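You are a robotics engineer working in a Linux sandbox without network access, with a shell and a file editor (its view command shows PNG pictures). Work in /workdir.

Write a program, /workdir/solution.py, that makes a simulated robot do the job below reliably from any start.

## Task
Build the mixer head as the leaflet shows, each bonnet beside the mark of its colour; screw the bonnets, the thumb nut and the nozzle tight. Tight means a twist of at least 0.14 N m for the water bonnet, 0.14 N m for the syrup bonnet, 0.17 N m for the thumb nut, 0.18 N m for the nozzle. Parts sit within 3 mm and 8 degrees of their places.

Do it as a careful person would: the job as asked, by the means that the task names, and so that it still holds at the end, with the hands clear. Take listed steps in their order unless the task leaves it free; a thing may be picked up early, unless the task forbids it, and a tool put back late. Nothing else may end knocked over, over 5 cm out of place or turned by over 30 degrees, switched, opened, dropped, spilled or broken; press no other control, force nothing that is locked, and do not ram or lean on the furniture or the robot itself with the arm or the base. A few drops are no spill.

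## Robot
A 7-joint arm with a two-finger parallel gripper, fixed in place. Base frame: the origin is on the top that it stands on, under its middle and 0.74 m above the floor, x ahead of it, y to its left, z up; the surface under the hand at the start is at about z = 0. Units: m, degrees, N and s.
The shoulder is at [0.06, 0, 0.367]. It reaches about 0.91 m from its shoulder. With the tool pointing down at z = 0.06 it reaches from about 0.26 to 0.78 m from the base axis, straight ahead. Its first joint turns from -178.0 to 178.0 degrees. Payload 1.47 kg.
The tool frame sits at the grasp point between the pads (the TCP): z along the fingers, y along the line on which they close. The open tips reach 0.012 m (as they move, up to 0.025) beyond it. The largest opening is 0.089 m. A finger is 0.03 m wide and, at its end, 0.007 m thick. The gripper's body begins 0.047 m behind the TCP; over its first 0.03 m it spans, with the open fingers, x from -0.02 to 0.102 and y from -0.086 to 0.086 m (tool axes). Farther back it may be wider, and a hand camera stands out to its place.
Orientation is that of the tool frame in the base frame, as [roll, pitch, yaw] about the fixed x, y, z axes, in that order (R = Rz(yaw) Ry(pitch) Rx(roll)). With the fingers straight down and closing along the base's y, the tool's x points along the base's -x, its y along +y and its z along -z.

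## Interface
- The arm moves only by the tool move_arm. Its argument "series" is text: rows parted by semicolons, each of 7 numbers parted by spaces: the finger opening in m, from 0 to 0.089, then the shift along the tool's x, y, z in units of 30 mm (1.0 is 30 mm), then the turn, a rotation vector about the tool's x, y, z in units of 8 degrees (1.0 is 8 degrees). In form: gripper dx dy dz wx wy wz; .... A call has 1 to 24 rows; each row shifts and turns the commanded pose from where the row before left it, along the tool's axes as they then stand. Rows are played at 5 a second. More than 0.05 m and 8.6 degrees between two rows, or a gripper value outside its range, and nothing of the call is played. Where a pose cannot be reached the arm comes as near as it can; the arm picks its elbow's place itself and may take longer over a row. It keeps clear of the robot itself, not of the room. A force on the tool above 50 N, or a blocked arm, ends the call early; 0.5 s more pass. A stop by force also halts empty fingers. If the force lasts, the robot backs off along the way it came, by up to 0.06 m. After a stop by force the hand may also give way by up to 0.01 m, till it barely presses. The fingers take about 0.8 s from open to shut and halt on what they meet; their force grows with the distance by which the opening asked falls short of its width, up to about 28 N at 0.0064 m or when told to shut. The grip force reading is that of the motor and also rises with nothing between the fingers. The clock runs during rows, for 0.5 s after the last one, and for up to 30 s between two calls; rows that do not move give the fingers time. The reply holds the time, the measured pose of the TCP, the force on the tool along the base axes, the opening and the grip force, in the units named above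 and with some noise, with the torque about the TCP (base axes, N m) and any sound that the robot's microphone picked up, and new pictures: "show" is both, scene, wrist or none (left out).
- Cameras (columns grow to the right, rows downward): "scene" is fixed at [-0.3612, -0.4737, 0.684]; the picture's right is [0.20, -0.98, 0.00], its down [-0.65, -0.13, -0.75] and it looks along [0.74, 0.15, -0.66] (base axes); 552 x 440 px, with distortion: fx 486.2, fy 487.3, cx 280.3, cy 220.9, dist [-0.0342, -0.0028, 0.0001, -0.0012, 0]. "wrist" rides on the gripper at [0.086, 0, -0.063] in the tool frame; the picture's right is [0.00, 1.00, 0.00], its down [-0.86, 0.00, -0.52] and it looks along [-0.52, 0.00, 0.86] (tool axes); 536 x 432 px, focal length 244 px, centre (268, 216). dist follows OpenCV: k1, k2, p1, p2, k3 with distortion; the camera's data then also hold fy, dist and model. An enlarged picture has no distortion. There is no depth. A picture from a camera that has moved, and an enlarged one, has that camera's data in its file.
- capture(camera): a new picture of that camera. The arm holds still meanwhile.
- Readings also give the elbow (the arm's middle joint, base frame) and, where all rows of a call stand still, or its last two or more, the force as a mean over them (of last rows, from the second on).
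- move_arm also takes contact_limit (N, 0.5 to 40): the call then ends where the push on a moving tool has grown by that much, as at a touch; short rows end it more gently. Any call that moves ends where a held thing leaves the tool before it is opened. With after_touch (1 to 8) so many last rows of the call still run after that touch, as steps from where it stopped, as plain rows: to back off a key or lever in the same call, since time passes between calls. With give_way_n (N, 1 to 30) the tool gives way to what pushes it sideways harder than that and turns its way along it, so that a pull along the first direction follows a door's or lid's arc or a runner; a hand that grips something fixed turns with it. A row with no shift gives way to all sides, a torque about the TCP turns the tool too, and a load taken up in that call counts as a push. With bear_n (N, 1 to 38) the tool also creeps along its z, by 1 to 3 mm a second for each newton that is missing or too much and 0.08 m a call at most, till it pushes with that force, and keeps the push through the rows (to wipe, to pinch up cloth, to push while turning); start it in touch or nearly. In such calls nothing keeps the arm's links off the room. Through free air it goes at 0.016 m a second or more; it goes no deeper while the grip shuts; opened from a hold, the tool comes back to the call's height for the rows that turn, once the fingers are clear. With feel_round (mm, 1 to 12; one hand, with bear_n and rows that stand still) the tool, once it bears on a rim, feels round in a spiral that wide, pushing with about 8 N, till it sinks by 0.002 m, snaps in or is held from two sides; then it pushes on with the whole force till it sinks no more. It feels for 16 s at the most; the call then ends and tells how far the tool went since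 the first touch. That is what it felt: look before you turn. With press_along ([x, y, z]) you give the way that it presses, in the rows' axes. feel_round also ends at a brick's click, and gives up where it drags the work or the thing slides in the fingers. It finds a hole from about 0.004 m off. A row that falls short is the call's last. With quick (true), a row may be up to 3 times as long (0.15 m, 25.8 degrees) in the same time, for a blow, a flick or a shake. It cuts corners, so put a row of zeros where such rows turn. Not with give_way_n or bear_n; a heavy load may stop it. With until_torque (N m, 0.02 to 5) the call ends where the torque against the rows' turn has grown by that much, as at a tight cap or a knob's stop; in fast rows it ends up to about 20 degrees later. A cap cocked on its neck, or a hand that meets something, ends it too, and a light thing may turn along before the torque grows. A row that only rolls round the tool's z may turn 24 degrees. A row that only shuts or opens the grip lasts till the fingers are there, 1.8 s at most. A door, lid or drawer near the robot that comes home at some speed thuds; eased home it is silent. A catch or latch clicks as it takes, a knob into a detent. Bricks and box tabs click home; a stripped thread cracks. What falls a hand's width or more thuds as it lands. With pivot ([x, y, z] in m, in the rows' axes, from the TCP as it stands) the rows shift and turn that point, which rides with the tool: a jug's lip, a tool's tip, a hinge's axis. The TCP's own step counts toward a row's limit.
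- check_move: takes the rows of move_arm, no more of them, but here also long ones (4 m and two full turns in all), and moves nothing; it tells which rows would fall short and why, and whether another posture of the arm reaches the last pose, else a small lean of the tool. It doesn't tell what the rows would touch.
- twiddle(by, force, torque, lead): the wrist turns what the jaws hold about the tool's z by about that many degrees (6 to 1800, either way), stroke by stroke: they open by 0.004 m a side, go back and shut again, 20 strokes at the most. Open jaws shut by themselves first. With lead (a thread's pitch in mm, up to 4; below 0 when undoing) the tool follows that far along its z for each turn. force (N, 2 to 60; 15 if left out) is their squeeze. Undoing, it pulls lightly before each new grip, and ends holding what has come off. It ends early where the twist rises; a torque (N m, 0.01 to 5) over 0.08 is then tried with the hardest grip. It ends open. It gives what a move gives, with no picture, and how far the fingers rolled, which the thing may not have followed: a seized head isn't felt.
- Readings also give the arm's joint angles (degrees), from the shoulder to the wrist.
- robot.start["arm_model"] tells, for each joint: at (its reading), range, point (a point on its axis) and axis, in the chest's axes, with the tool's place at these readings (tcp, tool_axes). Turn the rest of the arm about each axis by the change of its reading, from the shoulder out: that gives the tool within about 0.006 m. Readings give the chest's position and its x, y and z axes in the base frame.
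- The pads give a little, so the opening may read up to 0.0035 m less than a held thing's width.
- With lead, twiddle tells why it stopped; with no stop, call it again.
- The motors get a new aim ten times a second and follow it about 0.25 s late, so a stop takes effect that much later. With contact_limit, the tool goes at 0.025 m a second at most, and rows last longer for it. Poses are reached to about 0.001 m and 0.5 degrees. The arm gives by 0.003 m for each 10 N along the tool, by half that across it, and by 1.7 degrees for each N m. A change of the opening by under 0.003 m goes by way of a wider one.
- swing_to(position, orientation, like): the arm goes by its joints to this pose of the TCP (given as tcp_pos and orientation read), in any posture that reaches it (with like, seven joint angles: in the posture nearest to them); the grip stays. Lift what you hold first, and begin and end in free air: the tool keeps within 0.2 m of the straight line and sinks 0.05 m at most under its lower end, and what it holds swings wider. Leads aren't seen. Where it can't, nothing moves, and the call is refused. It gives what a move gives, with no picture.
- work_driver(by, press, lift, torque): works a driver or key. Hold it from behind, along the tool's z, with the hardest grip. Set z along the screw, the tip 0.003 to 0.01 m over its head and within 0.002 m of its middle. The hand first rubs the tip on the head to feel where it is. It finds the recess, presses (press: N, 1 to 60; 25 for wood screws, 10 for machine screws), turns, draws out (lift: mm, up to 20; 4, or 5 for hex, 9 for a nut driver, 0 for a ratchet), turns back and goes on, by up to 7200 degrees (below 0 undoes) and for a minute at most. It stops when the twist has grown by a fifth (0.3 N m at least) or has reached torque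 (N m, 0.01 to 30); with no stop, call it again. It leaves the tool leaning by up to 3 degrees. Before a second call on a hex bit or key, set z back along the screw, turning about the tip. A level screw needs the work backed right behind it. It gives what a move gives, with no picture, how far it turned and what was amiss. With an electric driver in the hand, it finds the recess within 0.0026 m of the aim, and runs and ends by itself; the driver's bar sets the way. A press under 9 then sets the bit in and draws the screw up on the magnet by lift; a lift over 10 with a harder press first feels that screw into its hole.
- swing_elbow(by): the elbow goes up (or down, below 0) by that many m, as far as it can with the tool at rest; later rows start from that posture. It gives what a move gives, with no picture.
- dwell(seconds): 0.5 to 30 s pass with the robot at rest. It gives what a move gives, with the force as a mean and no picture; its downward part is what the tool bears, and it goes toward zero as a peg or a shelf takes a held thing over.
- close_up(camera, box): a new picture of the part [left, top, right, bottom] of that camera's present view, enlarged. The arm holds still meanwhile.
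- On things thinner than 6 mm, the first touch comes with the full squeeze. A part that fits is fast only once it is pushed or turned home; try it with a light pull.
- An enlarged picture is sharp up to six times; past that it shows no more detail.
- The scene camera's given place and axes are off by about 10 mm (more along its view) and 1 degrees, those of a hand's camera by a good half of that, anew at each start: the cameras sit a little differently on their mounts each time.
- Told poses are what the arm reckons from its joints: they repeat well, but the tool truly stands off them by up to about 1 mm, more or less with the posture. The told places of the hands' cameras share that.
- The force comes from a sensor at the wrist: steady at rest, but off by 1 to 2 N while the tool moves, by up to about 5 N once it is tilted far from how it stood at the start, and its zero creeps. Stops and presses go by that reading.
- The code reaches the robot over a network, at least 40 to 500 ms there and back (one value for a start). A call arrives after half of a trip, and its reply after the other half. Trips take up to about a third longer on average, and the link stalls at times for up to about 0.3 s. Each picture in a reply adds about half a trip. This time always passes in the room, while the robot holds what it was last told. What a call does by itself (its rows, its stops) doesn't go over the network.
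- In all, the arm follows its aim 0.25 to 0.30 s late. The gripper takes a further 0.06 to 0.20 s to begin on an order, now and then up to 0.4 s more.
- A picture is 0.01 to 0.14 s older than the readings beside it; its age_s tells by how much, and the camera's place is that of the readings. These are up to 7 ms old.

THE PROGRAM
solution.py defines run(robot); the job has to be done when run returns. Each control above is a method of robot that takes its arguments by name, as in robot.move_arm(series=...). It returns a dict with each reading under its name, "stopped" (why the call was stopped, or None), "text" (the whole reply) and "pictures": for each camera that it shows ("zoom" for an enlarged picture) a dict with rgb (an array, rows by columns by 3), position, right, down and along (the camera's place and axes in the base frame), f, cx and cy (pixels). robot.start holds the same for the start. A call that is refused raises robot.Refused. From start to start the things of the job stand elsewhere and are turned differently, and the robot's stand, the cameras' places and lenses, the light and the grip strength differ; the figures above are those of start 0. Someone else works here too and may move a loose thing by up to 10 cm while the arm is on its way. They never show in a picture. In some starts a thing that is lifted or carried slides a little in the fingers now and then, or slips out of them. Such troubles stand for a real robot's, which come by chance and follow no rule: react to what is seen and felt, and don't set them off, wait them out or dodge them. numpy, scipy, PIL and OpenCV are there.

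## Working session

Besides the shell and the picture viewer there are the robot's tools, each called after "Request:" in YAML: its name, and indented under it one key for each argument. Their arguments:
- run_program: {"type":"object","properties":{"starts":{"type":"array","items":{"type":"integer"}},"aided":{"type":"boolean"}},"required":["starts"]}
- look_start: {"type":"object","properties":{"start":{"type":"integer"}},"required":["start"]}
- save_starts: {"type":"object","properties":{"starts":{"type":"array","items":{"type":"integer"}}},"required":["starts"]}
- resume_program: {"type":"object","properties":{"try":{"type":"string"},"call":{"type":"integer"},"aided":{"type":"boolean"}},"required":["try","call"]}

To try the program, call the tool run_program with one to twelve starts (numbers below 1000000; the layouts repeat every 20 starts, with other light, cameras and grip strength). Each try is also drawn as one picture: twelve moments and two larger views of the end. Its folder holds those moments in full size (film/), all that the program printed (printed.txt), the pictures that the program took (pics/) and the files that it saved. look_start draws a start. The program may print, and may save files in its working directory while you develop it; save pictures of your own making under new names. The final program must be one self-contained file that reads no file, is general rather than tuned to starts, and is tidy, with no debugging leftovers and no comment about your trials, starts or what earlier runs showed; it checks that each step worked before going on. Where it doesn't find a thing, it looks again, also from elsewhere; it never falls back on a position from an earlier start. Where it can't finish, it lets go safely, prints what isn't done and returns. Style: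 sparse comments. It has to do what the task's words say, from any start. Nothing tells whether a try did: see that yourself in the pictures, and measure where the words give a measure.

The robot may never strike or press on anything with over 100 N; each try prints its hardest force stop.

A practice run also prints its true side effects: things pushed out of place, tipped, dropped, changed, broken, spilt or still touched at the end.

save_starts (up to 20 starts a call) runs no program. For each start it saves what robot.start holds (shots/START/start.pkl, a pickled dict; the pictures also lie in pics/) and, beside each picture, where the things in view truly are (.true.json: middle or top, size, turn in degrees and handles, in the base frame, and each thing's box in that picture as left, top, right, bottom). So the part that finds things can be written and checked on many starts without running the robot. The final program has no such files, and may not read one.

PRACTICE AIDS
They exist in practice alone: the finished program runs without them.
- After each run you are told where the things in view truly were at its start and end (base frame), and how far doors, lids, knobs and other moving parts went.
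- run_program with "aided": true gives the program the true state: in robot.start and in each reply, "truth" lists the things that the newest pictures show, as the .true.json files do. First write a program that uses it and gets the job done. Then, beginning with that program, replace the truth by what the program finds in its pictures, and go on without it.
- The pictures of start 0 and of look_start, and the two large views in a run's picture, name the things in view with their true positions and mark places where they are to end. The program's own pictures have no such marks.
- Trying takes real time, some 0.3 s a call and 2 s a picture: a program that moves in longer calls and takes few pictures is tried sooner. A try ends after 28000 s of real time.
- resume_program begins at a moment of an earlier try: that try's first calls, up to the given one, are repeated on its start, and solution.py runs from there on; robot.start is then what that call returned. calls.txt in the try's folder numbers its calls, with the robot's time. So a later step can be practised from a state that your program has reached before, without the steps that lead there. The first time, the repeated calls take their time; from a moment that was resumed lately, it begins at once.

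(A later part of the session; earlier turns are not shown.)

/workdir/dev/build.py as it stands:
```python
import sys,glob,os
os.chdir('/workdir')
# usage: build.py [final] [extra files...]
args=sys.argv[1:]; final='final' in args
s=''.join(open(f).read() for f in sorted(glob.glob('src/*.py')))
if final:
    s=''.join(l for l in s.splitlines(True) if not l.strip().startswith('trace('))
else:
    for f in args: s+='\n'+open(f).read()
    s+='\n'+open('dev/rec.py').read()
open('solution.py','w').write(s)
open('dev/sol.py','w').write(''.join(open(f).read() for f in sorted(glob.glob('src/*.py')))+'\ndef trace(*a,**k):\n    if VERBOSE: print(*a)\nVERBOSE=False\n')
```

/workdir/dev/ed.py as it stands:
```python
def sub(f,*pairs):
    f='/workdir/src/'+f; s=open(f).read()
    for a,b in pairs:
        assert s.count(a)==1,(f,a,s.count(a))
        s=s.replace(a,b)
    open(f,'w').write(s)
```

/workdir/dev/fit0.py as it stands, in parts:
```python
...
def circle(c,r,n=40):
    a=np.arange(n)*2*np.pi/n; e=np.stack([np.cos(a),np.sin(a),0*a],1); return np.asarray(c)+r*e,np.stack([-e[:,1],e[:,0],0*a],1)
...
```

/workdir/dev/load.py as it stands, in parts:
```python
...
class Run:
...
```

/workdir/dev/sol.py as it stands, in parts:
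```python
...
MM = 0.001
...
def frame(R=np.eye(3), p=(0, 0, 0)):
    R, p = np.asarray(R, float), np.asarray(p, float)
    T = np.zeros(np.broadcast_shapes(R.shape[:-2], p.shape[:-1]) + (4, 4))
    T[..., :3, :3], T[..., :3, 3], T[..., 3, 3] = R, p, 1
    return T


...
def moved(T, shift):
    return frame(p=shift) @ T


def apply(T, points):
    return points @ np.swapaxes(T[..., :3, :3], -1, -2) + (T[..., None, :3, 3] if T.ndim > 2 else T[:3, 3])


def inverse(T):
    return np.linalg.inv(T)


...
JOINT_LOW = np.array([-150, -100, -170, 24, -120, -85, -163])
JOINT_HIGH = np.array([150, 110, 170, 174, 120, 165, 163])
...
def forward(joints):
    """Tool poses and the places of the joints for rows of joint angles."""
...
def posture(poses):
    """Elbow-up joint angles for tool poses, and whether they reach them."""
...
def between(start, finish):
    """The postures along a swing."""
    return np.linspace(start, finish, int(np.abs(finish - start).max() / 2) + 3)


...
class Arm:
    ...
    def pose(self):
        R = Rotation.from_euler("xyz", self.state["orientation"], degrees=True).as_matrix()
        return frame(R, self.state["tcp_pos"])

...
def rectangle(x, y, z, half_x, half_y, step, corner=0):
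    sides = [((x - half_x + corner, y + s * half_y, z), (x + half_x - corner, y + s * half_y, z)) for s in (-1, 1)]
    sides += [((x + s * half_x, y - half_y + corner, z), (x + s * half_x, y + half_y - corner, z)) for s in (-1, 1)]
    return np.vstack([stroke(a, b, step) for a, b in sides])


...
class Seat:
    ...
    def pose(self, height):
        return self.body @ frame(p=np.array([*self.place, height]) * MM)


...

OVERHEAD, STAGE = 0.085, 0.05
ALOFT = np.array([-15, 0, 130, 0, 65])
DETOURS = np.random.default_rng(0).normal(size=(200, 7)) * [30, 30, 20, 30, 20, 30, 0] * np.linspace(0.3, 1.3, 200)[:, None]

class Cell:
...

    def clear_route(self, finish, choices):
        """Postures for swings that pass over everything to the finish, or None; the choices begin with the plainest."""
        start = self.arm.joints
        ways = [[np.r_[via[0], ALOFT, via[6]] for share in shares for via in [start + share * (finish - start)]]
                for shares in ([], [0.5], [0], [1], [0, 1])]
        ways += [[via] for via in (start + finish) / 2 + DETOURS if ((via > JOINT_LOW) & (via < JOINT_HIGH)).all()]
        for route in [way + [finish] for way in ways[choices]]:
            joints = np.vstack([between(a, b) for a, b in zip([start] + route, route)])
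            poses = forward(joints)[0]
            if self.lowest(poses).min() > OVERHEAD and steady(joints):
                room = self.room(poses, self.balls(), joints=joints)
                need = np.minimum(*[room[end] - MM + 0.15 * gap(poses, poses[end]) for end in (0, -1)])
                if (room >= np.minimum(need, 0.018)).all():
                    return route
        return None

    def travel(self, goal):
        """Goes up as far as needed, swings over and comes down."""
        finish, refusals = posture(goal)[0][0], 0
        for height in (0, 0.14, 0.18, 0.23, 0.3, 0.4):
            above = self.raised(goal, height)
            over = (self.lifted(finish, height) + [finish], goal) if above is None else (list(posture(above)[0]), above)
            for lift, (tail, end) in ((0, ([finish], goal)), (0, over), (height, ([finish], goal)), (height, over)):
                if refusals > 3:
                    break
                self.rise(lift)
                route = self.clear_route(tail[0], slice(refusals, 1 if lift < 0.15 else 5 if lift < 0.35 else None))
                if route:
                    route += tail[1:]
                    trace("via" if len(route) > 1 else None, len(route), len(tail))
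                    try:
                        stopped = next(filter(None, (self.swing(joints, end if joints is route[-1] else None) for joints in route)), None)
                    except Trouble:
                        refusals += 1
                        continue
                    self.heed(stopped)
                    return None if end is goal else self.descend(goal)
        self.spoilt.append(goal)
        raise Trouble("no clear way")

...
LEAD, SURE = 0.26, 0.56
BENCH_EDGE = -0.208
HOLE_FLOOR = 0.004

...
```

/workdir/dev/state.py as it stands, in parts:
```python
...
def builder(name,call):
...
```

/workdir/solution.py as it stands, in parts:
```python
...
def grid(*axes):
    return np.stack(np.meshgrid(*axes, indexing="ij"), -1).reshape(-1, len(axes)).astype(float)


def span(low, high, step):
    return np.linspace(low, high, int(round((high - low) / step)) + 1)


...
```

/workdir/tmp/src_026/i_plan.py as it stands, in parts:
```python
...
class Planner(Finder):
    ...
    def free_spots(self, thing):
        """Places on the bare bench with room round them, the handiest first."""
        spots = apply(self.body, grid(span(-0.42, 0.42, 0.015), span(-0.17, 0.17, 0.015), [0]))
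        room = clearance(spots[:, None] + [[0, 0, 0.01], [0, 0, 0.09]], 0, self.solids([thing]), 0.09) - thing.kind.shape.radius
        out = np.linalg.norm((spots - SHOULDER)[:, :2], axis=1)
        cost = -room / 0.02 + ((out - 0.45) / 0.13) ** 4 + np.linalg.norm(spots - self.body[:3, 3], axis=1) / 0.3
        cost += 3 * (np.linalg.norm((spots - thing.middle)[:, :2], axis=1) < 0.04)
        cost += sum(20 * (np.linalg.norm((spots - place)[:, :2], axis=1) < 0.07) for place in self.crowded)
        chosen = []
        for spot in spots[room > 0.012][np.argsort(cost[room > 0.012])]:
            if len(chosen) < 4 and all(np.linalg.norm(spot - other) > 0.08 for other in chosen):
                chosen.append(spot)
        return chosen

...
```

View /workdir/tmp/a.png

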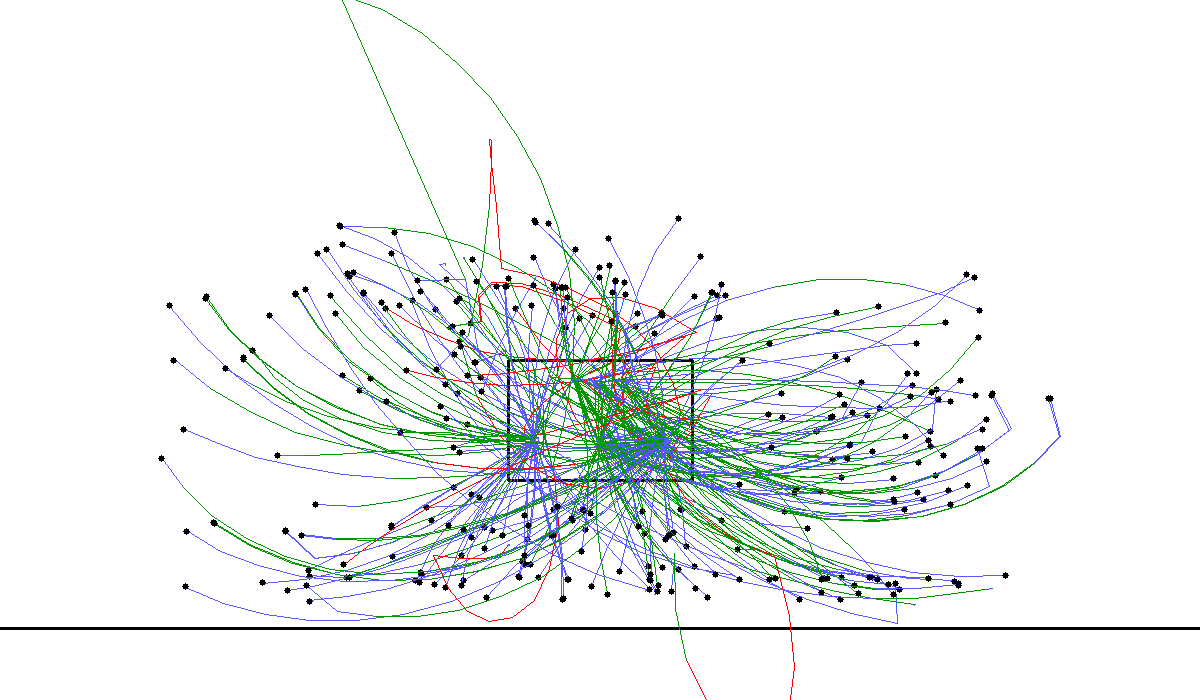

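```bash
cd /workdir/dev && grep -n "^def between" -A6 ../src/a_base.py; grep -n "^def moved" -A6 ../src/a_base.py; grep -n "^def posture" -A32 ../src/a_base.py; grep -n "^def steadiness" -A14 ../src/a_base.py; cat t38.py | head -30
```

```text
147:def between(start, finish):
148-    """The postures along a swing."""
149-    return np.linspace(start, finish, int(np.abs(finish - start).max() / 2) + 3)
150-
151-
152-# ---------------------------------------------------------------- shapes of the hand and of obstacles
153-
48:def moved(T, shift):
49-    return frame(p=shift) @ T
50-
51-
52-def apply(T, points):
53-    return points @ np.swapaxes(T[..., :3, :3], -1, -2) + (T[..., None, :3, 3] if T.ndim > 2 else T[:3, 3])
54-
120:def posture(poses):
121-    """Elbow-up joint angles for tool poses, and whether they reach them."""
122-    def swept(a, b, normal):
123-        return np.arctan2((cross(a, b) * normal).sum(1), (a * b).sum(1))
124-
125-    T = poses.reshape(-1, 4, 4)
126-    z = T[:, :3, 2]
127-    heel = T[:, :3, 3] - SHOULDER - (LINKS[5, 2] + LINKS[6, 2]) * z
128-    upper, fore = np.hypot(LINKS[2, 0], LINKS[1, 2]), np.hypot(LINKS[3, 0], LINKS[3, 2])
129-    kink, crook = np.arctan2(LINKS[2, 0], LINKS[1, 2]), np.arctan2(-LINKS[3, 0], LINKS[3, 2])
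130-    y6 = unit(cross(UP, T[:, :3, 3] - SHOULDER))
131-    for _ in range(16):
132-        wrist = heel - LINKS[5, 0] * unit(cross(y6, z))
133-        q1, out = np.arctan2(wrist[:, 1], wrist[:, 0]), np.hypot(wrist[:, 0], wrist[:, 1])
134-        bend = np.arccos(np.clip(((wrist ** 2).sum(1) - upper ** 2 - fore ** 2) / (2 * upper * fore), -1, 1))
135-        q2 = np.arctan2(out, wrist[:, 2]) - np.arctan2(fore * np.sin(bend), upper + fore * np.cos(bend)) - kink
136-        q4 = bend + kink + crook
137-        y4 = np.stack([-np.sin(q1), np.cos(q1), 0 * q1], 1)
138-        z5 = np.sin(q2 + q4)[:, None] * cross(y4, UP) + np.cos(q2 + q4)[:, None] * UP
139-        hinge = cross(z5, z)
140-        hinge *= np.where((hinge * y4).sum(1) < 0, -1, 1)[:, None]
141-        y6 = unit(y6 + unit(hinge + 1e-4 * y4))
142-    q = np.degrees(np.stack([q1, q2, 0 * q1, q4, swept(y4, y6, z5), swept(z5, z, y6), swept(y6, -T[:, :3, 1], z)], 1))
143-    miss = np.linalg.norm(forward(q)[0][:, :3, 3] - T[:, :3, 3], axis=1)
144-    return q, (miss < 3 * MM) & ((q > JOINT_LOW) & (q < JOINT_HIGH)).all(1) & (steadiness(q) > 1)
145-
146-
147-def between(start, finish):
148-    """The postures along a swing."""
149-    return np.linspace(start, finish, int(np.abs(finish - start).max() / 2) + 3)
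150-
151-
152-# ---------------------------------------------------------------- shapes of the hand and of obstacles
111:def steadiness(joints):
112-    """Under 1 where shoulder and wrist are both stretched straight; there the arm shakes when it holds something."""
113-    return np.linalg.norm((joints[:, [1, 4, 5]] - [0, 0, -3]) / [6, 40, 8], axis=1)
114-
115-
116-def steady(path):
117-    return steadiness(path).min() >= min(0.85, steadiness(path)[0] - 0.05)
118-
119-
120-def posture(poses):
121-    """Elbow-up joint angles for tool poses, and whether they reach them."""
122-    def swept(a, b, normal):
123-        return np.arctan2((cross(a, b) * normal).sum(1), (a * b).sum(1))
124-
125-    T = poses.reshape(-1, 4, 4)
"""plan every step of good runs: t38.py part(0/1)"""
from state import *
import sys,re,sol
from t28 import solve_
runs={}
for d in sorted(glob.glob('/workdir/runs/01[578]_start1??/trace.txt')):
    txt=open(d).read(); n=d.split('/')[-2]
    if txt.count('=====')==15 or n[-3:] not in runs: runs[n[-3:]]=(n,txt)
for key in sorted(runs)[int(sys.argv[1])::2]:
    name,txt=runs[key]; marks=[int(m) for m in re.findall(r'\[(\d+) p\d+ \d+s\] =====',txt)]; o=[]
    for i,m in enumerate(marks):
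        r,b,S=builder(name,m); seat=S[i]; c=[t for t in b.loose() if t.kind is seat.kind]
        if not c: o.append('-'); continue
        t=min(c,key=lambda t:gap(t.pose,seat.pose(0))); s=solve_(b,t,seat)
        if s.count('/')>1 or 'FAIL' in s or float(s.split('/')[-1])>2: o.append(seat.kind.name[:6]+':'+s)
    print(key,' | '.join(o),flush=True)
```

```bash
cd /workdir/dev && cat state.py; sed -n 1,40p t28.py
```

```text
"""rebuild a Builder at a call of a logged (aided) run"""
from load import *
import json
class Fake:
    class Refused(Exception): pass
def builder(name,call):
    r=Run(name); f=Fake(); j=json.load(open(r.dir+'/pics/000_wrist.json')); p0={k:np.array(v) if isinstance(v,list) else v for k,v in j.items()}; p0['rgb']=np.zeros((432,536,3),np.uint8)
    f.start=dict(r.start,pictures={'wrist':p0}); b=Builder(f); b.body=r.body; b.mount=r.mount; K={k.name:k for k in KINDS}
    k=0; boards=[]; leaf=None; S=seats(); si=-1
    for l in r.log:
        if l[0] in('call','refused'):
            k+=1
            if k>call: break
            if l[0]=='call' and 'tcp_pos' in l[3]: b.arm.state=l[3]
        if l[0]=='data':
            d=l[2]
            if l[1]=='tied': b.native.pose=d['native']
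            if l[1]=='board': boards.append(d['board'])
            if l[1]=='leaflet': leaf=d['leaflet']
            if l[1] in('found','inspect','hover','hold','seated','parked'):
                kind=K[d['kind']]; same=[t for t in b.things if t.kind is kind]
                if l[1]=='found' and len(same)<kind.count: b.things.append(Thing(kind,d['pose'],True)); continue
                t=b.held if b.held and b.held.kind is kind else min(same,key=lambda t:gap(t.pose,d['pose'])); t.pose=d['pose']
                if l[1]=='hold': b.held=t; t.in_hand=inverse(b.arm.pose)@t.pose
                if l[1] in('seated','parked'): b.held=None; t.fitted=l[1]=='seated'
    b.arm.aim=b.arm.pose; b.supports=body_solids(b.body)[:3]
    for board,pose in zip((BLACK_BOARD,GREY_BOARD),boards[-2:]):
        b.supports+=board.solids(pose); b.holes+=[(apply(pose,np.array([x,y,0])*MM),rr*MM) for x,y,rr in board.holes]
    b.furniture=b.supports+body_solids(b.body)[3:]+LEAFLET.solids(leaf)+[wall(b.body)]
    for s in S: s.body=b.body
    return r,b,S
"""offline drop test: t28.py seed n"""
from state import *
import sys,re,time
rng=np.random.default_rng(int(sys.argv[1]))
names=[d.split('/')[-1] for d in sorted(glob.glob('/workdir/runs/01[57]_start*')) if len(re.findall('=====',open(d+'/trace.txt').read()))==15]
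def free(b,t,pose):
    pts=np.vstack([apply(pose,t.kind.shape.hull),apply(pose,t.kind.flesh)]); return clearance(pts[None],0,b.solids([t]))[0]>-.4*MM
def solve_(b,t,seat):
    o=''
    for k in range(5):
        st,tg=b.plan(t,seat); th=t
        for other in sorted(b.loose(),key=lambda x:np.linalg.norm(x.middle-t.middle))[1:4]:
            if st is None and np.linalg.norm(other.middle-t.middle)<.13: (st,tg),th=b.plan(other,None),other
        if st is None: return o+' FAIL'
        o+=' %s%s%d/%.1f'%('n'*(th is not t),'' if tg is None else 'U' if tg[0][2,2]>.5 else 'R',th.kind.holds.index(st.hold),st.cost)
        if tg is None: return o
        th.pose=tg[0]; th.moves+=1
    return o+' LOOP'
if __name__=='__main__':
  for it in range(int(sys.argv[2])):
    name=names[rng.integers(len(names))]; marks=[int(m) for m in re.findall(r'\[(\d+) p\d+ \d+s\] =====',open('/workdir/runs/%s/trace.txt'%name).read())]; i=rng.integers(15)
    r,b,S=builder(name,marks[i]); seat=S[i]; c=[t for t in b.loose() if t.kind is seat.kind]
    if not c: continue
    t=c[0]; k=t.kind
    for _ in range(200):
        u=rng.uniform(0,1.15); p=t.middle+min(u,1)*(seat.pose(0)[:3,3]-t.middle)+rng.normal(0,.04,3); tilt=rng.choice([x for x in k.tilts for _ in range(1 if x%180==0 else 3)]); R=about('z',rng.uniform(0,360))@about('y',tilt)
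        g=b.ground(p[None],k)[0]; pose=frame(R,g+UP*k.depth(R)-R@k.shape.middle)
        if free(b,t,pose) and -.2<apply(inverse(b.body),g)[1]<.3: break
    else: continue
    if tilt%180 and k not in(NUT,DIFFUSER):
        way=R[:,1]*rng.choice([-1,1])*MM
        for _ in range(int(rng.uniform(0,150))):
            nxt=moved(pose,way)
            if not free(b,t,nxt) or apply(inverse(b.body),nxt[:3,3])[1]<-.19 or b.ground(apply(nxt,k.shape.middle)[None],k)[0,2]!=g[2]: break
            pose=nxt
    t.pose=pose; m=apply(inverse(b.body),t.middle)/MM; t0=time.time(); d=clearance(apply(pose,k.flesh)[None],0,[s for s in b.solids([t]) if s.top>g[2]+1e-4])[0]/MM; o=solve_(b,t,seat)
    print(name[-3:],marks[i],i,k.name,tilt,m.round(),'hd %.0f'%(heading(R[:,2])-heading(b.body[:3,0])),'r%.2f'%np.hypot(*(t.middle-SHOULDER)[:2]),'d%.0f'%d,o,'%.0fs'%(time.time()-t0),flush=True)
    if 'FAIL' in o or 'LOOP' in o: pickle.dump((name,marks[i],i,pose),open('/workdir/tmp/drop_%s_%d.pkl'%(sys.argv[1],it),'wb'))
```

```bash
cd /workdir/dev && cp sol.py sol_old.py && python3 - <<'EOF'
from ed import sub
sub('h_finder.py',("BENCH_EDGE = -0.208\n",""))
sub('h_cell.py',
("OVERHEAD, STAGE = 0.085, 0.05\n","OVERHEAD, STAGE = 0.085, 0.05\nBENCH_EDGE = -0.208\n"),
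('''    def clear_route(self, finish, choices):
        """Postures for swings that pass over everything to the finish, or None; the choices begin with the plainest."""
        start = self.arm.joints
        ways = [[np.r_[via[0], ALOFT, via[6]] for share in shares for via in [start + share * (finish - start)]]
                for shares in ([], [0.5], [0], [1], [0, 1])]
        ways += [[via] for via in (start + finish) / 2 + DETOURS if ((via > JOINT_LOW) & (via < JOINT_HIGH)).all()]
        for route in [way + [finish] for way in ways[choices]]:
            joints = np.vstack([between(a, b) for a, b in zip([start] + route, route)])
            poses = forward(joints)[0]
''','''    def postures(self, route):
        return np.vstack([between(a, b) for a, b in zip([self.arm.joints] + route, route)])

    def hazard(self, route):
        """A cost for carrying a part along the route: the most where it is high up and near the bench's edge."""
        points = apply(inverse(self.body), forward(self.postures(route))[0][:, :3, 3])
        odds = 0.1 + np.exp((BENCH_EDGE - points[1:, 1]) / (0.6 * np.maximum(points[1:, 2], 0.1)))
        return odds @ np.linalg.norm(np.diff(points, axis=0), axis=1) + 0.008 * len(route)

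    def routes(self, finish, lift, refusals):
        """Lists of postures by which to swing to the finish, the best first; the greater the lift, the more of them."""
        start = self.arm.joints
        routes = [[np.r_[via[0], ALOFT, via[6]] for share in shares for via in [start + share * (finish - start)]] + [finish]
                  for shares in ([], [0.5], [0], [1], [0, 1])]
        routes += [[via, finish] for via in (start + finish) / 2 + DETOURS if ((via > JOINT_LOW) & (via < JOINT_HIGH)).all()]
        if refusals or not self.held:
            return routes[refusals:1 if lift < 0.15 else 5 if lift < 0.35 else None]
        poses = forward(start + np.outer((0.1, 0.25, 0.45, 0.7), finish - start))[0]
        inland, reached = posture(np.concatenate([moved(poses, shift * self.body[:3, 1]) for shift in (0.04, 0.08, 0.13)]))
        routes = routes[:1 if lift < 0.15 else None] + [[via, finish] for via in inland[reached]]
        hazards = np.array([self.hazard(route) for route in routes])
        return [routes[i] for i in np.argsort(hazards) if lift > 0.25 or hazards[i] < 1.3 * hazards[0] + 0.02]

    def clear_route(self, routes):
        """The first of the routes that passes over everything, or None."""
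        for route in routes:
            joints = self.postures(route)
            poses = forward(joints)[0]
'''),
("self.clear_route(tail[0], slice(refusals, 1 if lift < 0.15 else 5 if lift < 0.35 else None))","self.clear_route(self.routes(tail[0], lift, refusals))"))
EOF
cd .. && python3 dev/build.py >/dev/null && cp tmp/final_026.py solution.py && cd dev && cat > t55.py <<'EOF'
"""replay the carries of logged runs with the present travel(): t55.py old|new"""
import sys,time
if sys.argv[1]=='old':
    import sol_old; sys.modules['sol']=sol_old
from state import *
import sol
from multiprocessing import Pool
sol.trace=lambda *a,**k: None
class Kin(Arm):
    def go(s,q):
        T=forward(q)[0][0]; s.state=dict(s.state,tcp_pos=T[:3,3],orientation=Rotation.from_matrix(T[:3,:3]).as_euler('xyz',degrees=True),stopped=None); s.state['joint angles']=q; s.aim=s.pose; s.path.append(T[:3,3])
    def swing(s,q,goal=None): s.go(q); s.n+=1
    def line(s,*goals,**k):
        for g in goals: s.go(posture(g)[0][0])
def one(name):
    r=Run(name); k=0; ev=[]; out=[]; last=None
    for l in r.log:
        if l[0] in('call','refused'):
            k+=1
            if l[0]=='call' and 'tcp_pos' in l[3]: last=l[3]
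        if l[0]=='data' and l[1] in('hold','hover'): ev.append((l[1],k,last,l[2]['kind']))
    for a,b_,c in zip(ev,ev[1:],ev[2:]):
        if (a[0],b_[0],c[0])==('hover','hold','hold'):
            _,b,S=builder(name,b_[1]); b.arm.__class__=Kin; b.arm.path=[b.arm.pose[:3,3]]; b.arm.n=0
            goal=frame(Rotation.from_euler('xyz',c[2]['orientation'],degrees=True).as_matrix(),c[2]['tcp_pos']); t0=time.time()
            try: b.travel(goal); ok=True
            except Trouble: ok=False
            out.append((name,b_[1],a[3],ok,apply(inverse(b.body),np.array(b.arm.path)),time.time()-t0,b.arm.n))
    return out
names=[d.split('/')[-1] for d in sorted(glob.glob('/workdir/runs/02[15]_start*'))]
with Pool(2) as p: res=sum(p.map(one,names),[])
def dense(p): return np.vstack([np.linspace(a,c,9)[:-1] for a,c in zip(p,p[1:])]+[p[-1:]])
L=lambda p,m: (np.linalg.norm(np.diff(p,axis=0),axis=1)*m[1:]).sum()
P=[dense(x[4]) for x in res]; n=len(P)
print(n,'fails',[(x[0],x[1],x[2]) for x in res if not x[3]],'len %.3f'%(sum(L(p,p[:,0]<9) for p in P)/n),'cpu mean %.2f max %.1f'%(np.mean([x[5] for x in res]),max(x[5] for x in res)),'swings %.1f'%np.mean([x[6] for x in res]))
print('mm per carry at y<',[(y,round(sum(L(p,p[:,1]<y) for p in P)/n/MM,1)) for y in (-.21,-.18,-.15,-.12,-.09)],'z>',[(z,round(sum(L(p,p[:,2]>z) for p in P)/n/MM,1)) for z in (.15,.2,.25,.3)])
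im=np.full((600,1100,3),255,np.uint8); px=lambda p:(int(550+p[0]*1000),int(330-p[1]*1000))
cv2.line(im,px((-.6,-.208)),px((.6,-.208)),(0,0,0),2); cv2.rectangle(im,px((-.092,-.06)),px((.092,.06)),(0,0,0),2)
for x in res:
    p=x[4]
    for a,c in zip(p,p[1:]): cv2.line(im,px(a),px(c),(255,0,0) if max(a[2],c[2])>.2 else (0,150,0) if max(a[2],c[2])>.15 else (90,90,255),1)
    cv2.circle(im,px(p[0]),3,(0,0,0),-1)
cv2.imwrite('/workdir/tmp/a.png',im[:,:,::-1])
EOF
time python3 t55.py old; time python3 t55.py new
```

```text
310 fails [] len 0.345 cpu mean 0.03 max 0.1 swings 5.9
mm per carry at y< [(-0.21, np.float64(1.0)), (-0.18, np.float64(3.3)), (-0.15, np.float64(23.8)), (-0.12, np.float64(44.3)), (-0.09, np.float64(69.0))] z> [(0.15, np.float64(149.8)), (0.2, np.float64(17.1)), (0.25, np.float64(11.7)), (0.3, np.float64(6.6))]
310 fails [] len 0.333 cpu mean 0.15 max 0.4 swings 6.0
mm per carry at y< [(-0.21, np.float64(0.0)), (-0.18, np.float64(0.9)), (-0.15, np.float64(13.2)), (-0.12, np.float64(26.5)), (-0.09, np.float64(44.5))] z> [(0.15, np.float64(96.3)), (0.2, np.float64(4.2)), (0.25, np.float64(1.4)), (0.3, np.float64(0.4))]
real	0m15.296s
user	0m26.237s
sys	0m0.202s

real	0m38.968s
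user	1m9.981s
sys	0m0.305s
```

View /workdir/tmp/a.png

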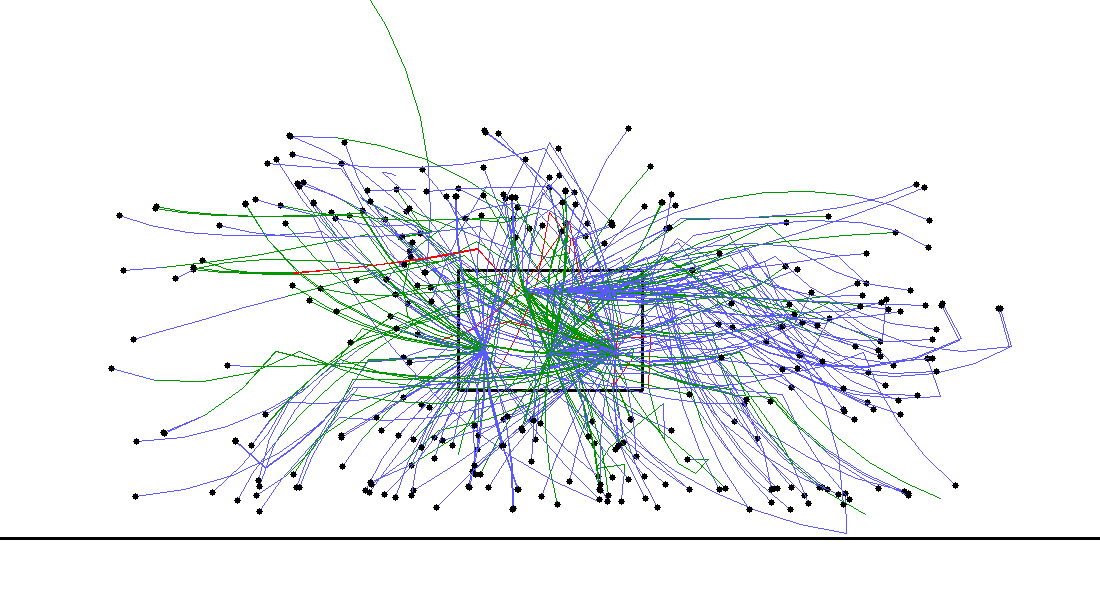

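```bash
cd /workdir/dev && (python3 t38.py 0 > ../tmp/r0_old.txt & python3 t38.py 1 > ../tmp/r1_old.txt; wait) ; python3 - <<'EOF'
from ed import sub
sub('i_plan.py',
("        spots = apply(self.body, grid(span(-0.42, 0.42, 0.015), span(-0.17, 0.17, 0.015), [0]))\n",
 "        places = grid(span(-0.42, 0.42, 0.015), span(-0.17, 0.17, 0.015), [0])\n        spots = apply(self.body, places)\n"),
("        cost += 3 * (np.linalg.norm((spots - thing.middle)[:, :2], axis=1) < 0.04)\n",
 "        cost += 3 * (np.linalg.norm((spots - thing.middle)[:, :2], axis=1) < 0.04) + 4 * np.exp((BENCH_EDGE - places[:, 1]) / 0.08)\n"))
EOF
cd .. && python3 dev/build.py >/dev/null && cp tmp/final_026.py solution.py && cd dev && (python3 t38.py 0 > ../tmp/r0.txt & python3 t38.py 1 > ../tmp/r1.txt; wait); cat ../tmp/r[01]_old.txt | sort > ../tmp/ro.txt; cat ../tmp/r[01].txt | sort > ../tmp/rn.txt; grep -c . ../tmp/rn.txt; grep -c "FAIL\|LOOP" ../tmp/ro.txt ../tmp/rn.txt; diff ../tmp/ro.txt ../tmp/rn.txt | cut -c1-260
```

```text
20
../tmp/ro.txt:0
../tmp/rn.txt:0
6c6
< 105 piston: U0/1.1 0/0.0 | piston: U0/1.0 0/0.0
---
> 105 piston: U0/0.9 0/0.0 | piston: U0/0.1 0/0.0
9c9
< 108 syrup : R0/0.1 0/1.0
---
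> 108 syrup : R0/0.1 0/0.2
18c18
< 117 piston: U0/0.8 0/0.0
---
> 117 
```

```bash
cd /workdir && python3 dev/build.py && python3 -m py_compile solution.py
```

```text
(no output)
```

Request:
run_program:
  starts: [2011,2013,2015,2017,2019,1002,2005,2008,2014,2012]
  aided: true

```text
start 2011: the program ran to its end; ended at 1214 s after 653 calls; force stops 0; side effects: none; picture: runs/028_start2011/film.png
truly, at the start (base frame, m): ceramic sleeve middle [0.779, 0.189, 0.017], turned -25.0 degrees; flow piston middle [0.532, 0.466, 0.022], turned 52.0 degrees; spring middle [0.301, 0.453, 0.01], turned -34.0 degrees; solenoid coil middle [0.307, 0.398, 0.015], turned 12.0 degrees; ceramic sleeve middle [0.349, 0.154, 0.017], turned 84.0 degrees; flow piston middle [0.55, 0.19, 0.022], turned 153.0 degrees; spring middle [0.631, 0.138, 0.01], turned 15.0 degrees; solenoid coil middle [0.285, 0.198, 0.015], turned 35.0 degrees; coil yoke middle [0.027, 0.359, 0.022], turned 163.0 degrees; nozzle seal middle [0.133, 0.319, 0.023], turned 163.0 degrees; diffuser middle [0.053, 0.47, 0.021], turned -135.0 degrees; water bonnet middle [0.608, 0.26, 0.041], turned -28.0 degrees; syrup bonnet middle [0.478, 0.209, 0.029], turned -161.0 degrees; thumb nut middle [0.109, 0.487, 0.008], turned -68.0 degrees; nozzle middle [0.42, 0.45, 0.035], turned -72.0 degrees; nozzle parts board middle [0.052, 0.286, 0.01], turned 163.0 degrees
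truly, at the end (base frame, m): solenoid coil middle [0.326, 0.264, 0.055], turned -17.0 degrees; solenoid coil middle [0.374, 0.265, 0.055], turned 33.0 degrees; coil yoke middle [0.35, 0.265, 0.072], turned -180.0 degrees; nozzle seal middle [0.35, 0.329, 0.043], turned 129.0 degrees; diffuser middle [0.35, 0.329, 0.061], turned 169.0 degrees; water bonnet middle [0.416, 0.325, 0.069], turned -7.0 degrees; syrup bonnet middle [0.284, 0.325, 0.069], turned -126.0 degrees; thumb nut middle [0.35, 0.265, 0.082], turned -150.0 degrees; nozzle middle [0.35, 0.329, 0.08], turned -91.0 degrees; mixer head leaflet middle [0.389, -0.013, 0.133], turned -175.0 degrees; regulator parts board middle [0.628, 0.33, 0.006], turned -178.0 degrees; nozzle parts board middle [0.052, 0.286, 0.01], turned 163.0 degrees
At the spring: the arm was stopped: the held thing left the tool; the commanded pose is now the measured one
The mixer head is built and tight.
real 2064 cpu 80 pics 154

start 2013: the program ran to its end; ended at 1347 s after 639 calls; force stops 0; side effects: none; picture: runs/028_start2013/film.png
truly, at the start (base frame, m): ceramic sleeve middle [0.813, -0.205, 0.017], turned -144.0 degrees; flow piston middle [0.775, -0.393, 0.022], turned -29.0 degrees; spring middle [0.41, -0.207, 0.01], turned -108.0 degrees; solenoid coil middle [0.404, 0.18, 0.015], turned 47.0 degrees; ceramic sleeve middle [0.492, -0.368, 0.017], turned 145.0 degrees; flow piston middle [0.604, -0.133, 0.022], turned -175.0 degrees; spring middle [0.674, -0.085, 0.01], turned 148.0 degrees; solenoid coil middle [0.328, 0.263, 0.015], turned -145.0 degrees; coil yoke middle [0.303, 0.172, 0.022], turned 135.0 degrees; nozzle seal middle [0.378, 0.087, 0.023], turned 135.0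 degrees; diffuser middle [0.253, 0.057, 0.025], turned 135.0 degrees; water bonnet middle [0.612, -0.295, 0.041], turned -162.0 degrees; syrup bonnet middle [0.481, -0.288, 0.029], turned 46.0 degrees; thumb nut middle [0.196, 0.106, 0.02], turned -135.0 degrees; nozzle middle [0.526, 0.045, 0.035], turned 18.0 degrees; mixer head leaflet middle [0.246, -0.381, 0.133], turned 140.0 degrees
truly, at the end (base frame, m): solenoid coil middle [0.452, -0.148, 0.055], turned 1.0 degrees; solenoid coil middle [0.418, -0.114, 0.055], turned 157.0 degrees; coil yoke middle [0.435, -0.131, 0.072], turned 135.0 degrees; nozzle seal middle [0.48, -0.086, 0.043], turned 108.0 degrees; diffuser middle [0.48, -0.086, 0.061], turned 102.0 degrees; water bonnet middle [0.524, -0.135, 0.069], turned -144.0 degrees; syrup bonnet middle [0.431, -0.042, 0.069], turned 83.0 degrees; thumb nut middle [0.435, -0.131, 0.082], turned 138.0 degrees; nozzle middle [0.48, -0.085, 0.08], turned -13.0 degrees; nozzle parts board middle [0.291, 0.096, 0.01], turned 135.0 degrees; regulator parts board middle [0.682, -0.283, 0.006], turned 132.0 degrees; mixer head leaflet middle [0.246, -0.381, 0.133], turned 140.0 degrees
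The mixer head is built and tight.
real 2175 cpu 77 pics 147

start 2015: the program ran to its end; ended at 1244 s after 689 calls; force stops 0; side effects: none; picture: runs/028_start2015/film.png
truly, at the start (base frame, m): ceramic sleeve middle [0.338, 0.271, 0.009], turned 132.0 degrees; flow piston middle [0.563, 0.161, 0.022], turned 59.0 degrees; spring middle [0.517, 0.146, 0.01], turned -38.0 degrees; solenoid coil middle [0.735, 0.361, 0.015], turned -8.0 degrees; ceramic sleeve middle [0.142, 0.271, 0.017], turned -143.0 degrees; flow piston middle [0.276, 0.41, 0.022], turned 72.0 degrees; spring middle [0.258, -0.03, 0.01], turned 68.0 degrees; solenoid coil middle [0.612, 0.237, 0.015], turned 171.0 degrees; coil yoke middle [0.74, 0.479, 0.022], turned 45.0 degrees; nozzle seal middle [0.655, 0.403, 0.023], turned 45.0 degrees; diffuser middle [0.453, 0.484, 0.021], turned 33.0 degrees; water bonnet middle [0.32, 0.014, 0.041], turned 151.0 degrees; syrup bonnet middle [0.445, 0.08, 0.041], turned 5.0 degrees; thumb nut middle [0.584, 0.308, 0.008], turned -22.0 degrees; nozzle middle [0.376, 0.424, 0.035], turned 177.0 degrees; regulator parts board middle [0.327, 0.098, 0.006], turned 42.0 degrees
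truly, at the end (base frame, m): solenoid coil middle [0.451, 0.359, 0.055], turned 6.0 degrees; solenoid coil middle [0.418, 0.326, 0.055], turned -175.0 degrees; coil yoke middle [0.435, 0.343, 0.072], turned 45.0 degrees; nozzle seal middle [0.48, 0.298, 0.043], turned 61.0 degrees; diffuser middle [0.48, 0.298, 0.061], turned 14.0 degrees; water bonnet middle [0.431, 0.254, 0.069], turned -172.0 degrees; syrup bonnet middle [0.524, 0.347, 0.069], turned 34.0 degrees; thumb nut middle [0.435, 0.343, 0.082], turned 31.0 degrees; nozzle middle [0.48, 0.298, 0.08], turned 142.0 degrees; nozzle parts board middle [0.664, 0.49, 0.01], turned 45.0 degrees; regulator parts board middle [0.327, 0.098, 0.006], turned 42.0 degrees; mixer head leaflet middle [0.298, 0.62, 0.133], turned 42.0 degrees
At the spring: the fingers did not close on the spring as they should
The mixer head is built and tight.
real 2191 cpu 95 pics 164

start 2017: the program ran to its end; ended at 1265 s after 657 calls; force stops 0; side effects: none; picture: runs/028_start2017/film.png
truly, at the start (base frame, m): ceramic sleeve middle [0.748, 0.464, 0.017], turned 24.0 degrees; flow piston middle [0.577, 0.28, 0.007], turned 81.0 degrees; spring middle [0.43, 0.458, 0.01], turned -142.0 degrees; solenoid coil middle [0.066, 0.314, 0.027], turned 156.0 degrees; ceramic sleeve middle [0.526, 0.402, 0.017], turned 120.0 degrees; flow piston middle [0.588, 0.471, 0.022], turned 83.0 degrees; spring middle [0.618, 0.407, 0.01], turned -133.0 degrees; solenoid coil middle [0.25, 0.485, 0.015], turned 134.0 degrees; coil yoke middle [0.117, 0.354, 0.022], turned 156.0 degrees; nozzle seal middle [0.217, 0.302, 0.023], turned 156.0 degrees; diffuser middle [0.349, 0.142, 0.021], turned -12.0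 degrees; water bonnet middle [0.7, 0.162, 0.041], turned 154.0 degrees; syrup bonnet middle [0.591, 0.232, 0.017], turned 93.0 degrees; thumb nut middle [0.355, 0.452, 0.008], turned -91.0 degrees; nozzle middle [0.495, 0.17, 0.035], turned -33.0 degrees; mixer head leaflet middle [0.425, -0.013, 0.133], turned 175.0 degrees
truly, at the end (base frame, m): solenoid coil middle [0.426, 0.265, 0.055], turned 81.0 degrees; solenoid coil middle [0.474, 0.265, 0.055], turned 79.0 degrees; coil yoke middle [0.45, 0.265, 0.072], turned -180.0 degrees; nozzle seal middle [0.449, 0.329, 0.043], turned 143.0 degrees; diffuser middle [0.45, 0.329, 0.061], turned 0.0 degrees; water bonnet middle [0.516, 0.325, 0.069], turned -180.0 degrees; syrup bonnet middle [0.384, 0.325, 0.069], turned 171.0 degrees; thumb nut middle [0.45, 0.265, 0.082], turned -152.0 degrees; nozzle middle [0.45, 0.329, 0.08], turned -24.0 degrees; mixer head leaflet middle [0.425, -0.013, 0.133], turned 175.0 degrees; regulator parts board middle [0.737, 0.263, 0.006], turned -175.0 degrees; nozzle parts board middle [0.133, 0.279, 0.01], turned 156.0 degrees
The mixer head is built and tight.
real 2103 cpu 84 pics 152

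start 2019: the program ran to its end; ended at 1592 s after 775 calls; force stops 0; side effects: none; picture: runs/028_start2019/film.png
truly, at the start (base frame, m): ceramic sleeve middle [0.674, -0.033, 0.017], turned 76.0 degrees; flow piston middle [0.592, 0.193, 0.022], turned 128.0 degrees; spring middle [0.665, 0.075, 0.007], turned 21.0 degrees; solenoid coil middle [0.237, 0.079, 0.027], turned -179.0 degrees; ceramic sleeve middle [0.665, 0.234, 0.017], turned 145.0 degrees; flow piston middle [0.585, -0.027, 0.022], turned 145.0 degrees; spring middle [0.498, 0.259, 0.01], turned 146.0 degrees; solenoid coil middle [0.435, 0.26, 0.015], turned -109.0 degrees; coil yoke middle [0.265, 0.137, 0.022], turned -179.0 degrees; nozzle seal middle [0.378, 0.133, 0.023], turned -179.0 degrees; diffuser middle [0.525, -0.02, 0.021], turned -80.0 degrees; water bonnet middle [0.811, 0.252, 0.029], turned 161.0 degrees; syrup bonnet middle [0.763, 0.086, 0.041], turned -177.0 degrees; thumb nut middle [0.262, 0.27, 0.008], turned 169.0 degrees; nozzle middle [0.381, 0.028, 0.047], turned -89.0 degrees; nozzle parts board middle [0.312, 0.076, 0.01], turned -179.0 degrees
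truly, at the end (base frame, m): solenoid coil middle [0.526, 0.065, 0.055], turned 178.0 degrees; solenoid coil middle [0.574, 0.065, 0.055], turned -148.0 degrees; coil yoke middle [0.551, 0.065, 0.072], turned -180.0 degrees; nozzle seal middle [0.55, 0.129, 0.043], turned 162.0 degrees; diffuser middle [0.55, 0.129, 0.061], turned -57.0 degrees; water bonnet middle [0.616, 0.125, 0.069], turned -81.0 degrees; syrup bonnet middle [0.484, 0.125, 0.069], turned -167.0 degrees; thumb nut middle [0.55, 0.065, 0.082], turned 92.0 degrees; nozzle middle [0.55, 0.129, 0.08], turned -78.0 degrees; nozzle parts board middle [0.312, 0.076, 0.01], turned -179.0 degrees; mixer head leaflet middle [0.527, -0.207, 0.133], turned 176.0 degrees; regulator parts board middle [0.82, 0.125, 0.006], turned 180.0 degrees
The mixer head is built and tight.
real 2618 cpu 133 pics 214

start 1002: the program ran to its end; ended at 1187 s after 655 calls; force stops 0; side effects: none; picture: runs/028_start1002/film.png
truly, at the start (base frame, m): ceramic sleeve middle [0.129, -0.638, 0.017], turned -120.0 degrees; flow piston middle [0.415, -0.432, 0.022], turned -162.0 degrees; spring middle [0.195, -0.258, 0.01], turned 92.0 degrees; solenoid coil middle [0.415, -0.174, 0.015], turned 25.0 degrees; ceramic sleeve middle [0.416, -0.585, 0.017], turned -141.0 degrees; flow piston middle [0.411, -0.657, 0.022], turned 118.0 degrees; spring middle [0.371, -0.449, 0.01], turned -5.0 degrees; solenoid coil middle [0.131, -0.278, 0.015], turned -147.0 degrees; coil yoke middle [0.326, -0.067, 0.022], turned 94.0 degrees; nozzle seal middle [0.327, -0.181, 0.023], turned 94.0 degrees; diffuser middle [0.157, -0.39, 0.021], turned -66.0 degrees; water bonnet middle [0.13, -0.705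, 0.029], turned -84.0 degrees; syrup bonnet middle [0.156, -0.548, 0.017], turned 42.0 degrees; thumb nut middle [0.217, 0.044, 0.008], turned -139.0 degrees; nozzle middle [0.42, -0.042, 0.035], turned -7.0 degrees; nozzle parts board middle [0.268, -0.117, 0.01], turned 94.0 degrees
truly, at the end (base frame, m): solenoid coil middle [0.215, -0.377, 0.055], turned -20.0 degrees; solenoid coil middle [0.215, -0.425, 0.055], turned -134.0 degrees; coil yoke middle [0.214, -0.4, 0.072], turned 90.0 degrees; nozzle seal middle [0.278, -0.401, 0.043], turned 62.0 degrees; diffuser middle [0.278, -0.4, 0.061], turned -84.0 degrees; water bonnet middle [0.275, -0.466, 0.069], turned -58.0 degrees; syrup bonnet middle [0.275, -0.334, 0.069], turned 121.0 degrees; thumb nut middle [0.215, -0.4, 0.082], turned 92.0 degrees; nozzle middle [0.279, -0.4, 0.08], turned -73.0 degrees; mixer head leaflet middle [-0.056, -0.51, 0.133], turned 75.0 degrees; regulator parts board middle [0.275, -0.67, 0.006], turned 90.0 degrees; nozzle parts board middle [0.268, -0.117, 0.01], turned 94.0 degrees
The mixer head is built and tight.
real 2047 cpu 79 pics 148

start 2005: the program ran to its end; ended at 1491 s after 827 calls; force stops 0; side effects: none; picture: runs/028_start2005/film.png
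truly, at the start (base frame, m): ceramic sleeve middle [0.41, -0.551, 0.017], turned 111.0 degrees; flow piston middle [0.421, -0.498, 0.022], turned -114.0 degrees; spring middle [0.203, -0.42, 0.01], turned 174.0 degrees; solenoid coil middle [0.465, -0.123, 0.015], turned 161.0 degrees; ceramic sleeve middle [0.216, -0.483, 0.009], turned -89.0 degrees; flow piston middle [0.292, -0.544, 0.007], turned -159.0 degrees; spring middle [0.2, -0.731, 0.01], turned 170.0 degrees; solenoid coil middle [0.294, -0.121, 0.027], turned 64.0 degrees; coil yoke middle [0.358, -0.119, 0.022], turned 64.0 degrees; nozzle seal middle [0.302, -0.218, 0.023], turned 64.0 degrees; diffuser middle [0.463, -0.261, 0.021], turned 134.0 degrees; water bonnet middle [0.188, -0.619, 0.029], turned -175.0 degrees; syrup bonnet middle [0.255, -0.593, 0.041], turned -41.0 degrees; thumb nut middle [0.261, -0.039, 0.02], turned 154.0 degrees; nozzle middle [0.479, -0.393, 0.035], turned 140.0 degrees; mixer head leaflet middle [-0.014, -0.487, 0.133], turned 101.0 degrees
truly, at the end (base frame, m): solenoid coil middle [0.265, -0.377, 0.055], turned 123.0 degrees; solenoid coil middle [0.265, -0.425, 0.055], turned 31.0 degrees; coil yoke middle [0.265, -0.4, 0.072], turned -89.0 degrees; nozzle seal middle [0.328, -0.401, 0.043], turned 41.0 degrees; diffuser middle [0.329, -0.4, 0.061], turned 101.0 degrees; water bonnet middle [0.325, -0.466, 0.069], turned -155.0 degrees; syrup bonnet middle [0.325, -0.334, 0.069], turned -9.0 degrees; thumb nut middle [0.265, -0.4, 0.082], turned 63.0 degrees; nozzle middle [0.329, -0.4, 0.08], turned 103.0 degrees; nozzle parts board middle [0.282, -0.132, 0.01], turned 64.0 degrees; mixer head leaflet middle [-0.014, -0.487, 0.133], turned 101.0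 degrees; regulator parts board middle [0.336, -0.688, 0.006], turned 90.0 degrees
At the sleeve: the fingers did not close on the sleeve as they should
At the piston: the hand met something on its way to the piston
At the piston: the fingers did not close on the piston as they should
At the piston: the fingers did not close on the piston as they should
At the piston: the fingers did not close on the piston as they should
The mixer head is built and tight.
real 2445 cpu 167 pics 194

start 2008: the program ran to its end; ended at 1287 s after 682 calls; force stops 0; side effects: none; picture: runs/028_start2008/film.png
truly, at the start (base frame, m): ceramic sleeve middle [0.631, -0.103, 0.017], turned -53.0 degrees; flow piston middle [0.571, -0.212, 0.022], turned -52.0 degrees; spring middle [0.612, -0.062, 0.01], turned 163.0 degrees; solenoid coil middle [0.217, 0.198, 0.027], turned 116.0 degrees; ceramic sleeve middle [0.548, 0.052, 0.017], turned 32.0 degrees; flow piston middle [0.539, -0.051, 0.022], turned 114.0 degrees; spring middle [0.546, -0.236, 0.01], turned -74.0 degrees; solenoid coil middle [0.243, 0.144, 0.027], turned 116.0 degrees; coil yoke middle [0.281, 0.195, 0.022], turned 116.0 degrees; nozzle seal middle [0.324, 0.09, 0.023], turned 116.0 degrees; diffuser middle [0.195, 0.104, 0.025], turned 116.0 degrees; water bonnet middle [0.662, -0.4, 0.041], turned -50.0 degrees; syrup bonnet middle [0.578, -0.404, 0.016], turned -42.0 degrees; thumb nut middle [0.158, 0.17, 0.02], turned -154.0 degrees; nozzle middle [0.308, -0.123, 0.035], turned 119.0 degrees; mixer head leaflet middle [0.338, -0.393, 0.133], turned 142.0 degrees
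truly, at the end (base frame, m): solenoid coil middle [0.418, -0.114, 0.055], turned 29.0 degrees; solenoid coil middle [0.452, -0.148, 0.055], turned 70.0 degrees; coil yoke middle [0.435, -0.131, 0.072], turned -45.0 degrees; nozzle seal middle [0.48, -0.085, 0.043], turned 85.0 degrees; diffuser middle [0.48, -0.086, 0.061], turned 66.0 degrees; water bonnet middle [0.524, -0.135, 0.069], turned -64.0 degrees; syrup bonnet middle [0.431, -0.042, 0.069], turned -148.0 degrees; thumb nut middle [0.435, -0.131, 0.082], turned 151.0 degrees; nozzle middle [0.48, -0.085, 0.08], turned 123.0 degrees; mixer head leaflet middle [0.338, -0.393, 0.133], turned 142.0 degrees; regulator parts board middle [0.7, -0.313, 0.006], turned 139.0 degrees; nozzle parts board middle [0.245, 0.128, 0.01], turned 116.0 degrees
At the water bonnet: the water bonnet is not where it was
The mixer head is built and tight.
real 2286 cpu 97 pics 162

start 2014: the program ran to its end; ended at 1239 s after 674 calls; force stops 0; side effects: none; picture: runs/028_start2014/film.png
truly, at the start (base frame, m): ceramic sleeve middle [0.612, 0.263, 0.017], turned -27.0 degrees; flow piston middle [0.85, 0.265, 0.022], turned 14.0 degrees; spring middle [0.689, 0.027, 0.01], turned 10.0 degrees; solenoid coil middle [0.327, 0.277, 0.015], turned 133.0 degrees; ceramic sleeve middle [0.689, 0.241, 0.017], turned -66.0 degrees; flow piston middle [0.584, 0.014, 0.022], turned 167.0 degrees; spring middle [0.755, -0.082, 0.01], turned 115.0 degrees; solenoid coil middle [0.525, -0.032, 0.015], turned 65.0 degrees; coil yoke middle [0.261, 0.117, 0.022], turned 163.0 degrees; nozzle seal middle [0.367, 0.078, 0.023], turned 163.0 degrees; diffuser middle [0.27, -0.008, 0.025], turned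 163.0 degrees; water bonnet middle [0.736, -0.013, 0.016], turned -177.0 degrees; syrup bonnet middle [0.703, -0.035, 0.029], turned -171.0 degrees; thumb nut middle [0.197, 0.009, 0.02], turned -107.0 degrees; nozzle middle [0.506, 0.22, 0.035], turned -175.0 degrees; nozzle parts board middle [0.286, 0.045, 0.01], turned 163.0 degrees
truly, at the end (base frame, m): solenoid coil middle [0.526, 0.065, 0.055], turned 109.0 degrees; solenoid coil middle [0.574, 0.065, 0.055], turned 70.0 degrees; coil yoke middle [0.55, 0.066, 0.072], turned -180.0 degrees; nozzle seal middle [0.55, 0.129, 0.043], turned 150.0 degrees; diffuser middle [0.55, 0.129, 0.061], turned 175.0 degrees; water bonnet middle [0.616, 0.125, 0.069], turned 22.0 degrees; syrup bonnet middle [0.484, 0.125, 0.069], turned -151.0 degrees; thumb nut middle [0.55, 0.065, 0.082], turned -134.0 degrees; nozzle middle [0.55, 0.129, 0.08], turned 158.0 degrees; regulator parts board middle [0.82, 0.125, 0.006], turned 180.0 degrees; nozzle parts board middle [0.286, 0.045, 0.01], turned 163.0 degrees; mixer head leaflet middle [0.53, -0.246, 0.133], turned 176.0 degrees
The mixer head is built and tight.
real 2191 cpu 94 pics 156

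start 2012: the program ran to its end; ended at 1346 s after 694 calls; force stops 0; side effects: none; picture: runs/028_start2012/film.png
truly, at the start (base frame, m): ceramic sleeve middle [0.691, -0.165, 0.017], turned 38.0 degrees; flow piston middle [0.431, -0.302, 0.022], turned 105.0 degrees; spring middle [0.619, -0.123, 0.01], turned 158.0 degrees; solenoid coil middle [0.245, 0.079, 0.027], turned 150.0 degrees; ceramic sleeve middle [0.65, -0.153, 0.017], turned -72.0 degrees; flow piston middle [0.706, -0.223, 0.022], turned -100.0 degrees; spring middle [0.799, -0.252, 0.01], turned -166.0 degrees; solenoid coil middle [0.514, -0.012, 0.015], turned -55.0 degrees; coil yoke middle [0.299, 0.113, 0.022], turned 150.0 degrees; nozzle seal middle [0.394, 0.051, 0.023], turned 150.0 degrees; diffuser middle [0.28, -0.011, 0.025], turned 150.0 degrees; water bonnet middle [0.574, -0.436, 0.029], turned -129.0 degrees; syrup bonnet middle [0.532, -0.407, 0.016], turned 137.0 degrees; thumb nut middle [0.212, 0.022, 0.02], turned -120.0 degrees; nozzle middle [0.378, -0.238, 0.035], turned 20.0 degrees; mixer head leaflet middle [0.242, -0.382, 0.133], turned 142.0 degrees
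truly, at the end (base frame, m): solenoid coil middle [0.418, -0.185, 0.055], turned 99.0 degrees; solenoid coil middle [0.452, -0.218, 0.055], turned -84.0 degrees; coil yoke middle [0.435, -0.201, 0.072], turned 135.0 degrees; nozzle seal middle [0.48, -0.156, 0.043], turned 105.0 degrees; diffuser middle [0.481, -0.156, 0.061], turned 138.0 degrees; water bonnet middle [0.524, -0.206, 0.069], turned -110.0 degrees; syrup bonnet middle [0.431, -0.112, 0.069], turned 111.0 degrees; thumb nut middle [0.435, -0.201, 0.082], turned 175.0 degrees; nozzle middle [0.48, -0.156, 0.08], turned -12.0 degrees; mixer head leaflet middle [0.242, -0.382, 0.133], turned 142.0 degrees; regulator parts board middle [0.668, -0.35, 0.006], turned 135.0 degrees; nozzle parts board middle [0.307, 0.037, 0.01], turned 150.0 degrees
At the spring: the fingers did not close on the spring as they should
At the yoke: the arm was stopped: stopped in row 12: the held thing left the tool; the commanded pose is now the measured one
The mixer head is built and tight.
real 2260 cpu 90 pics 165
```

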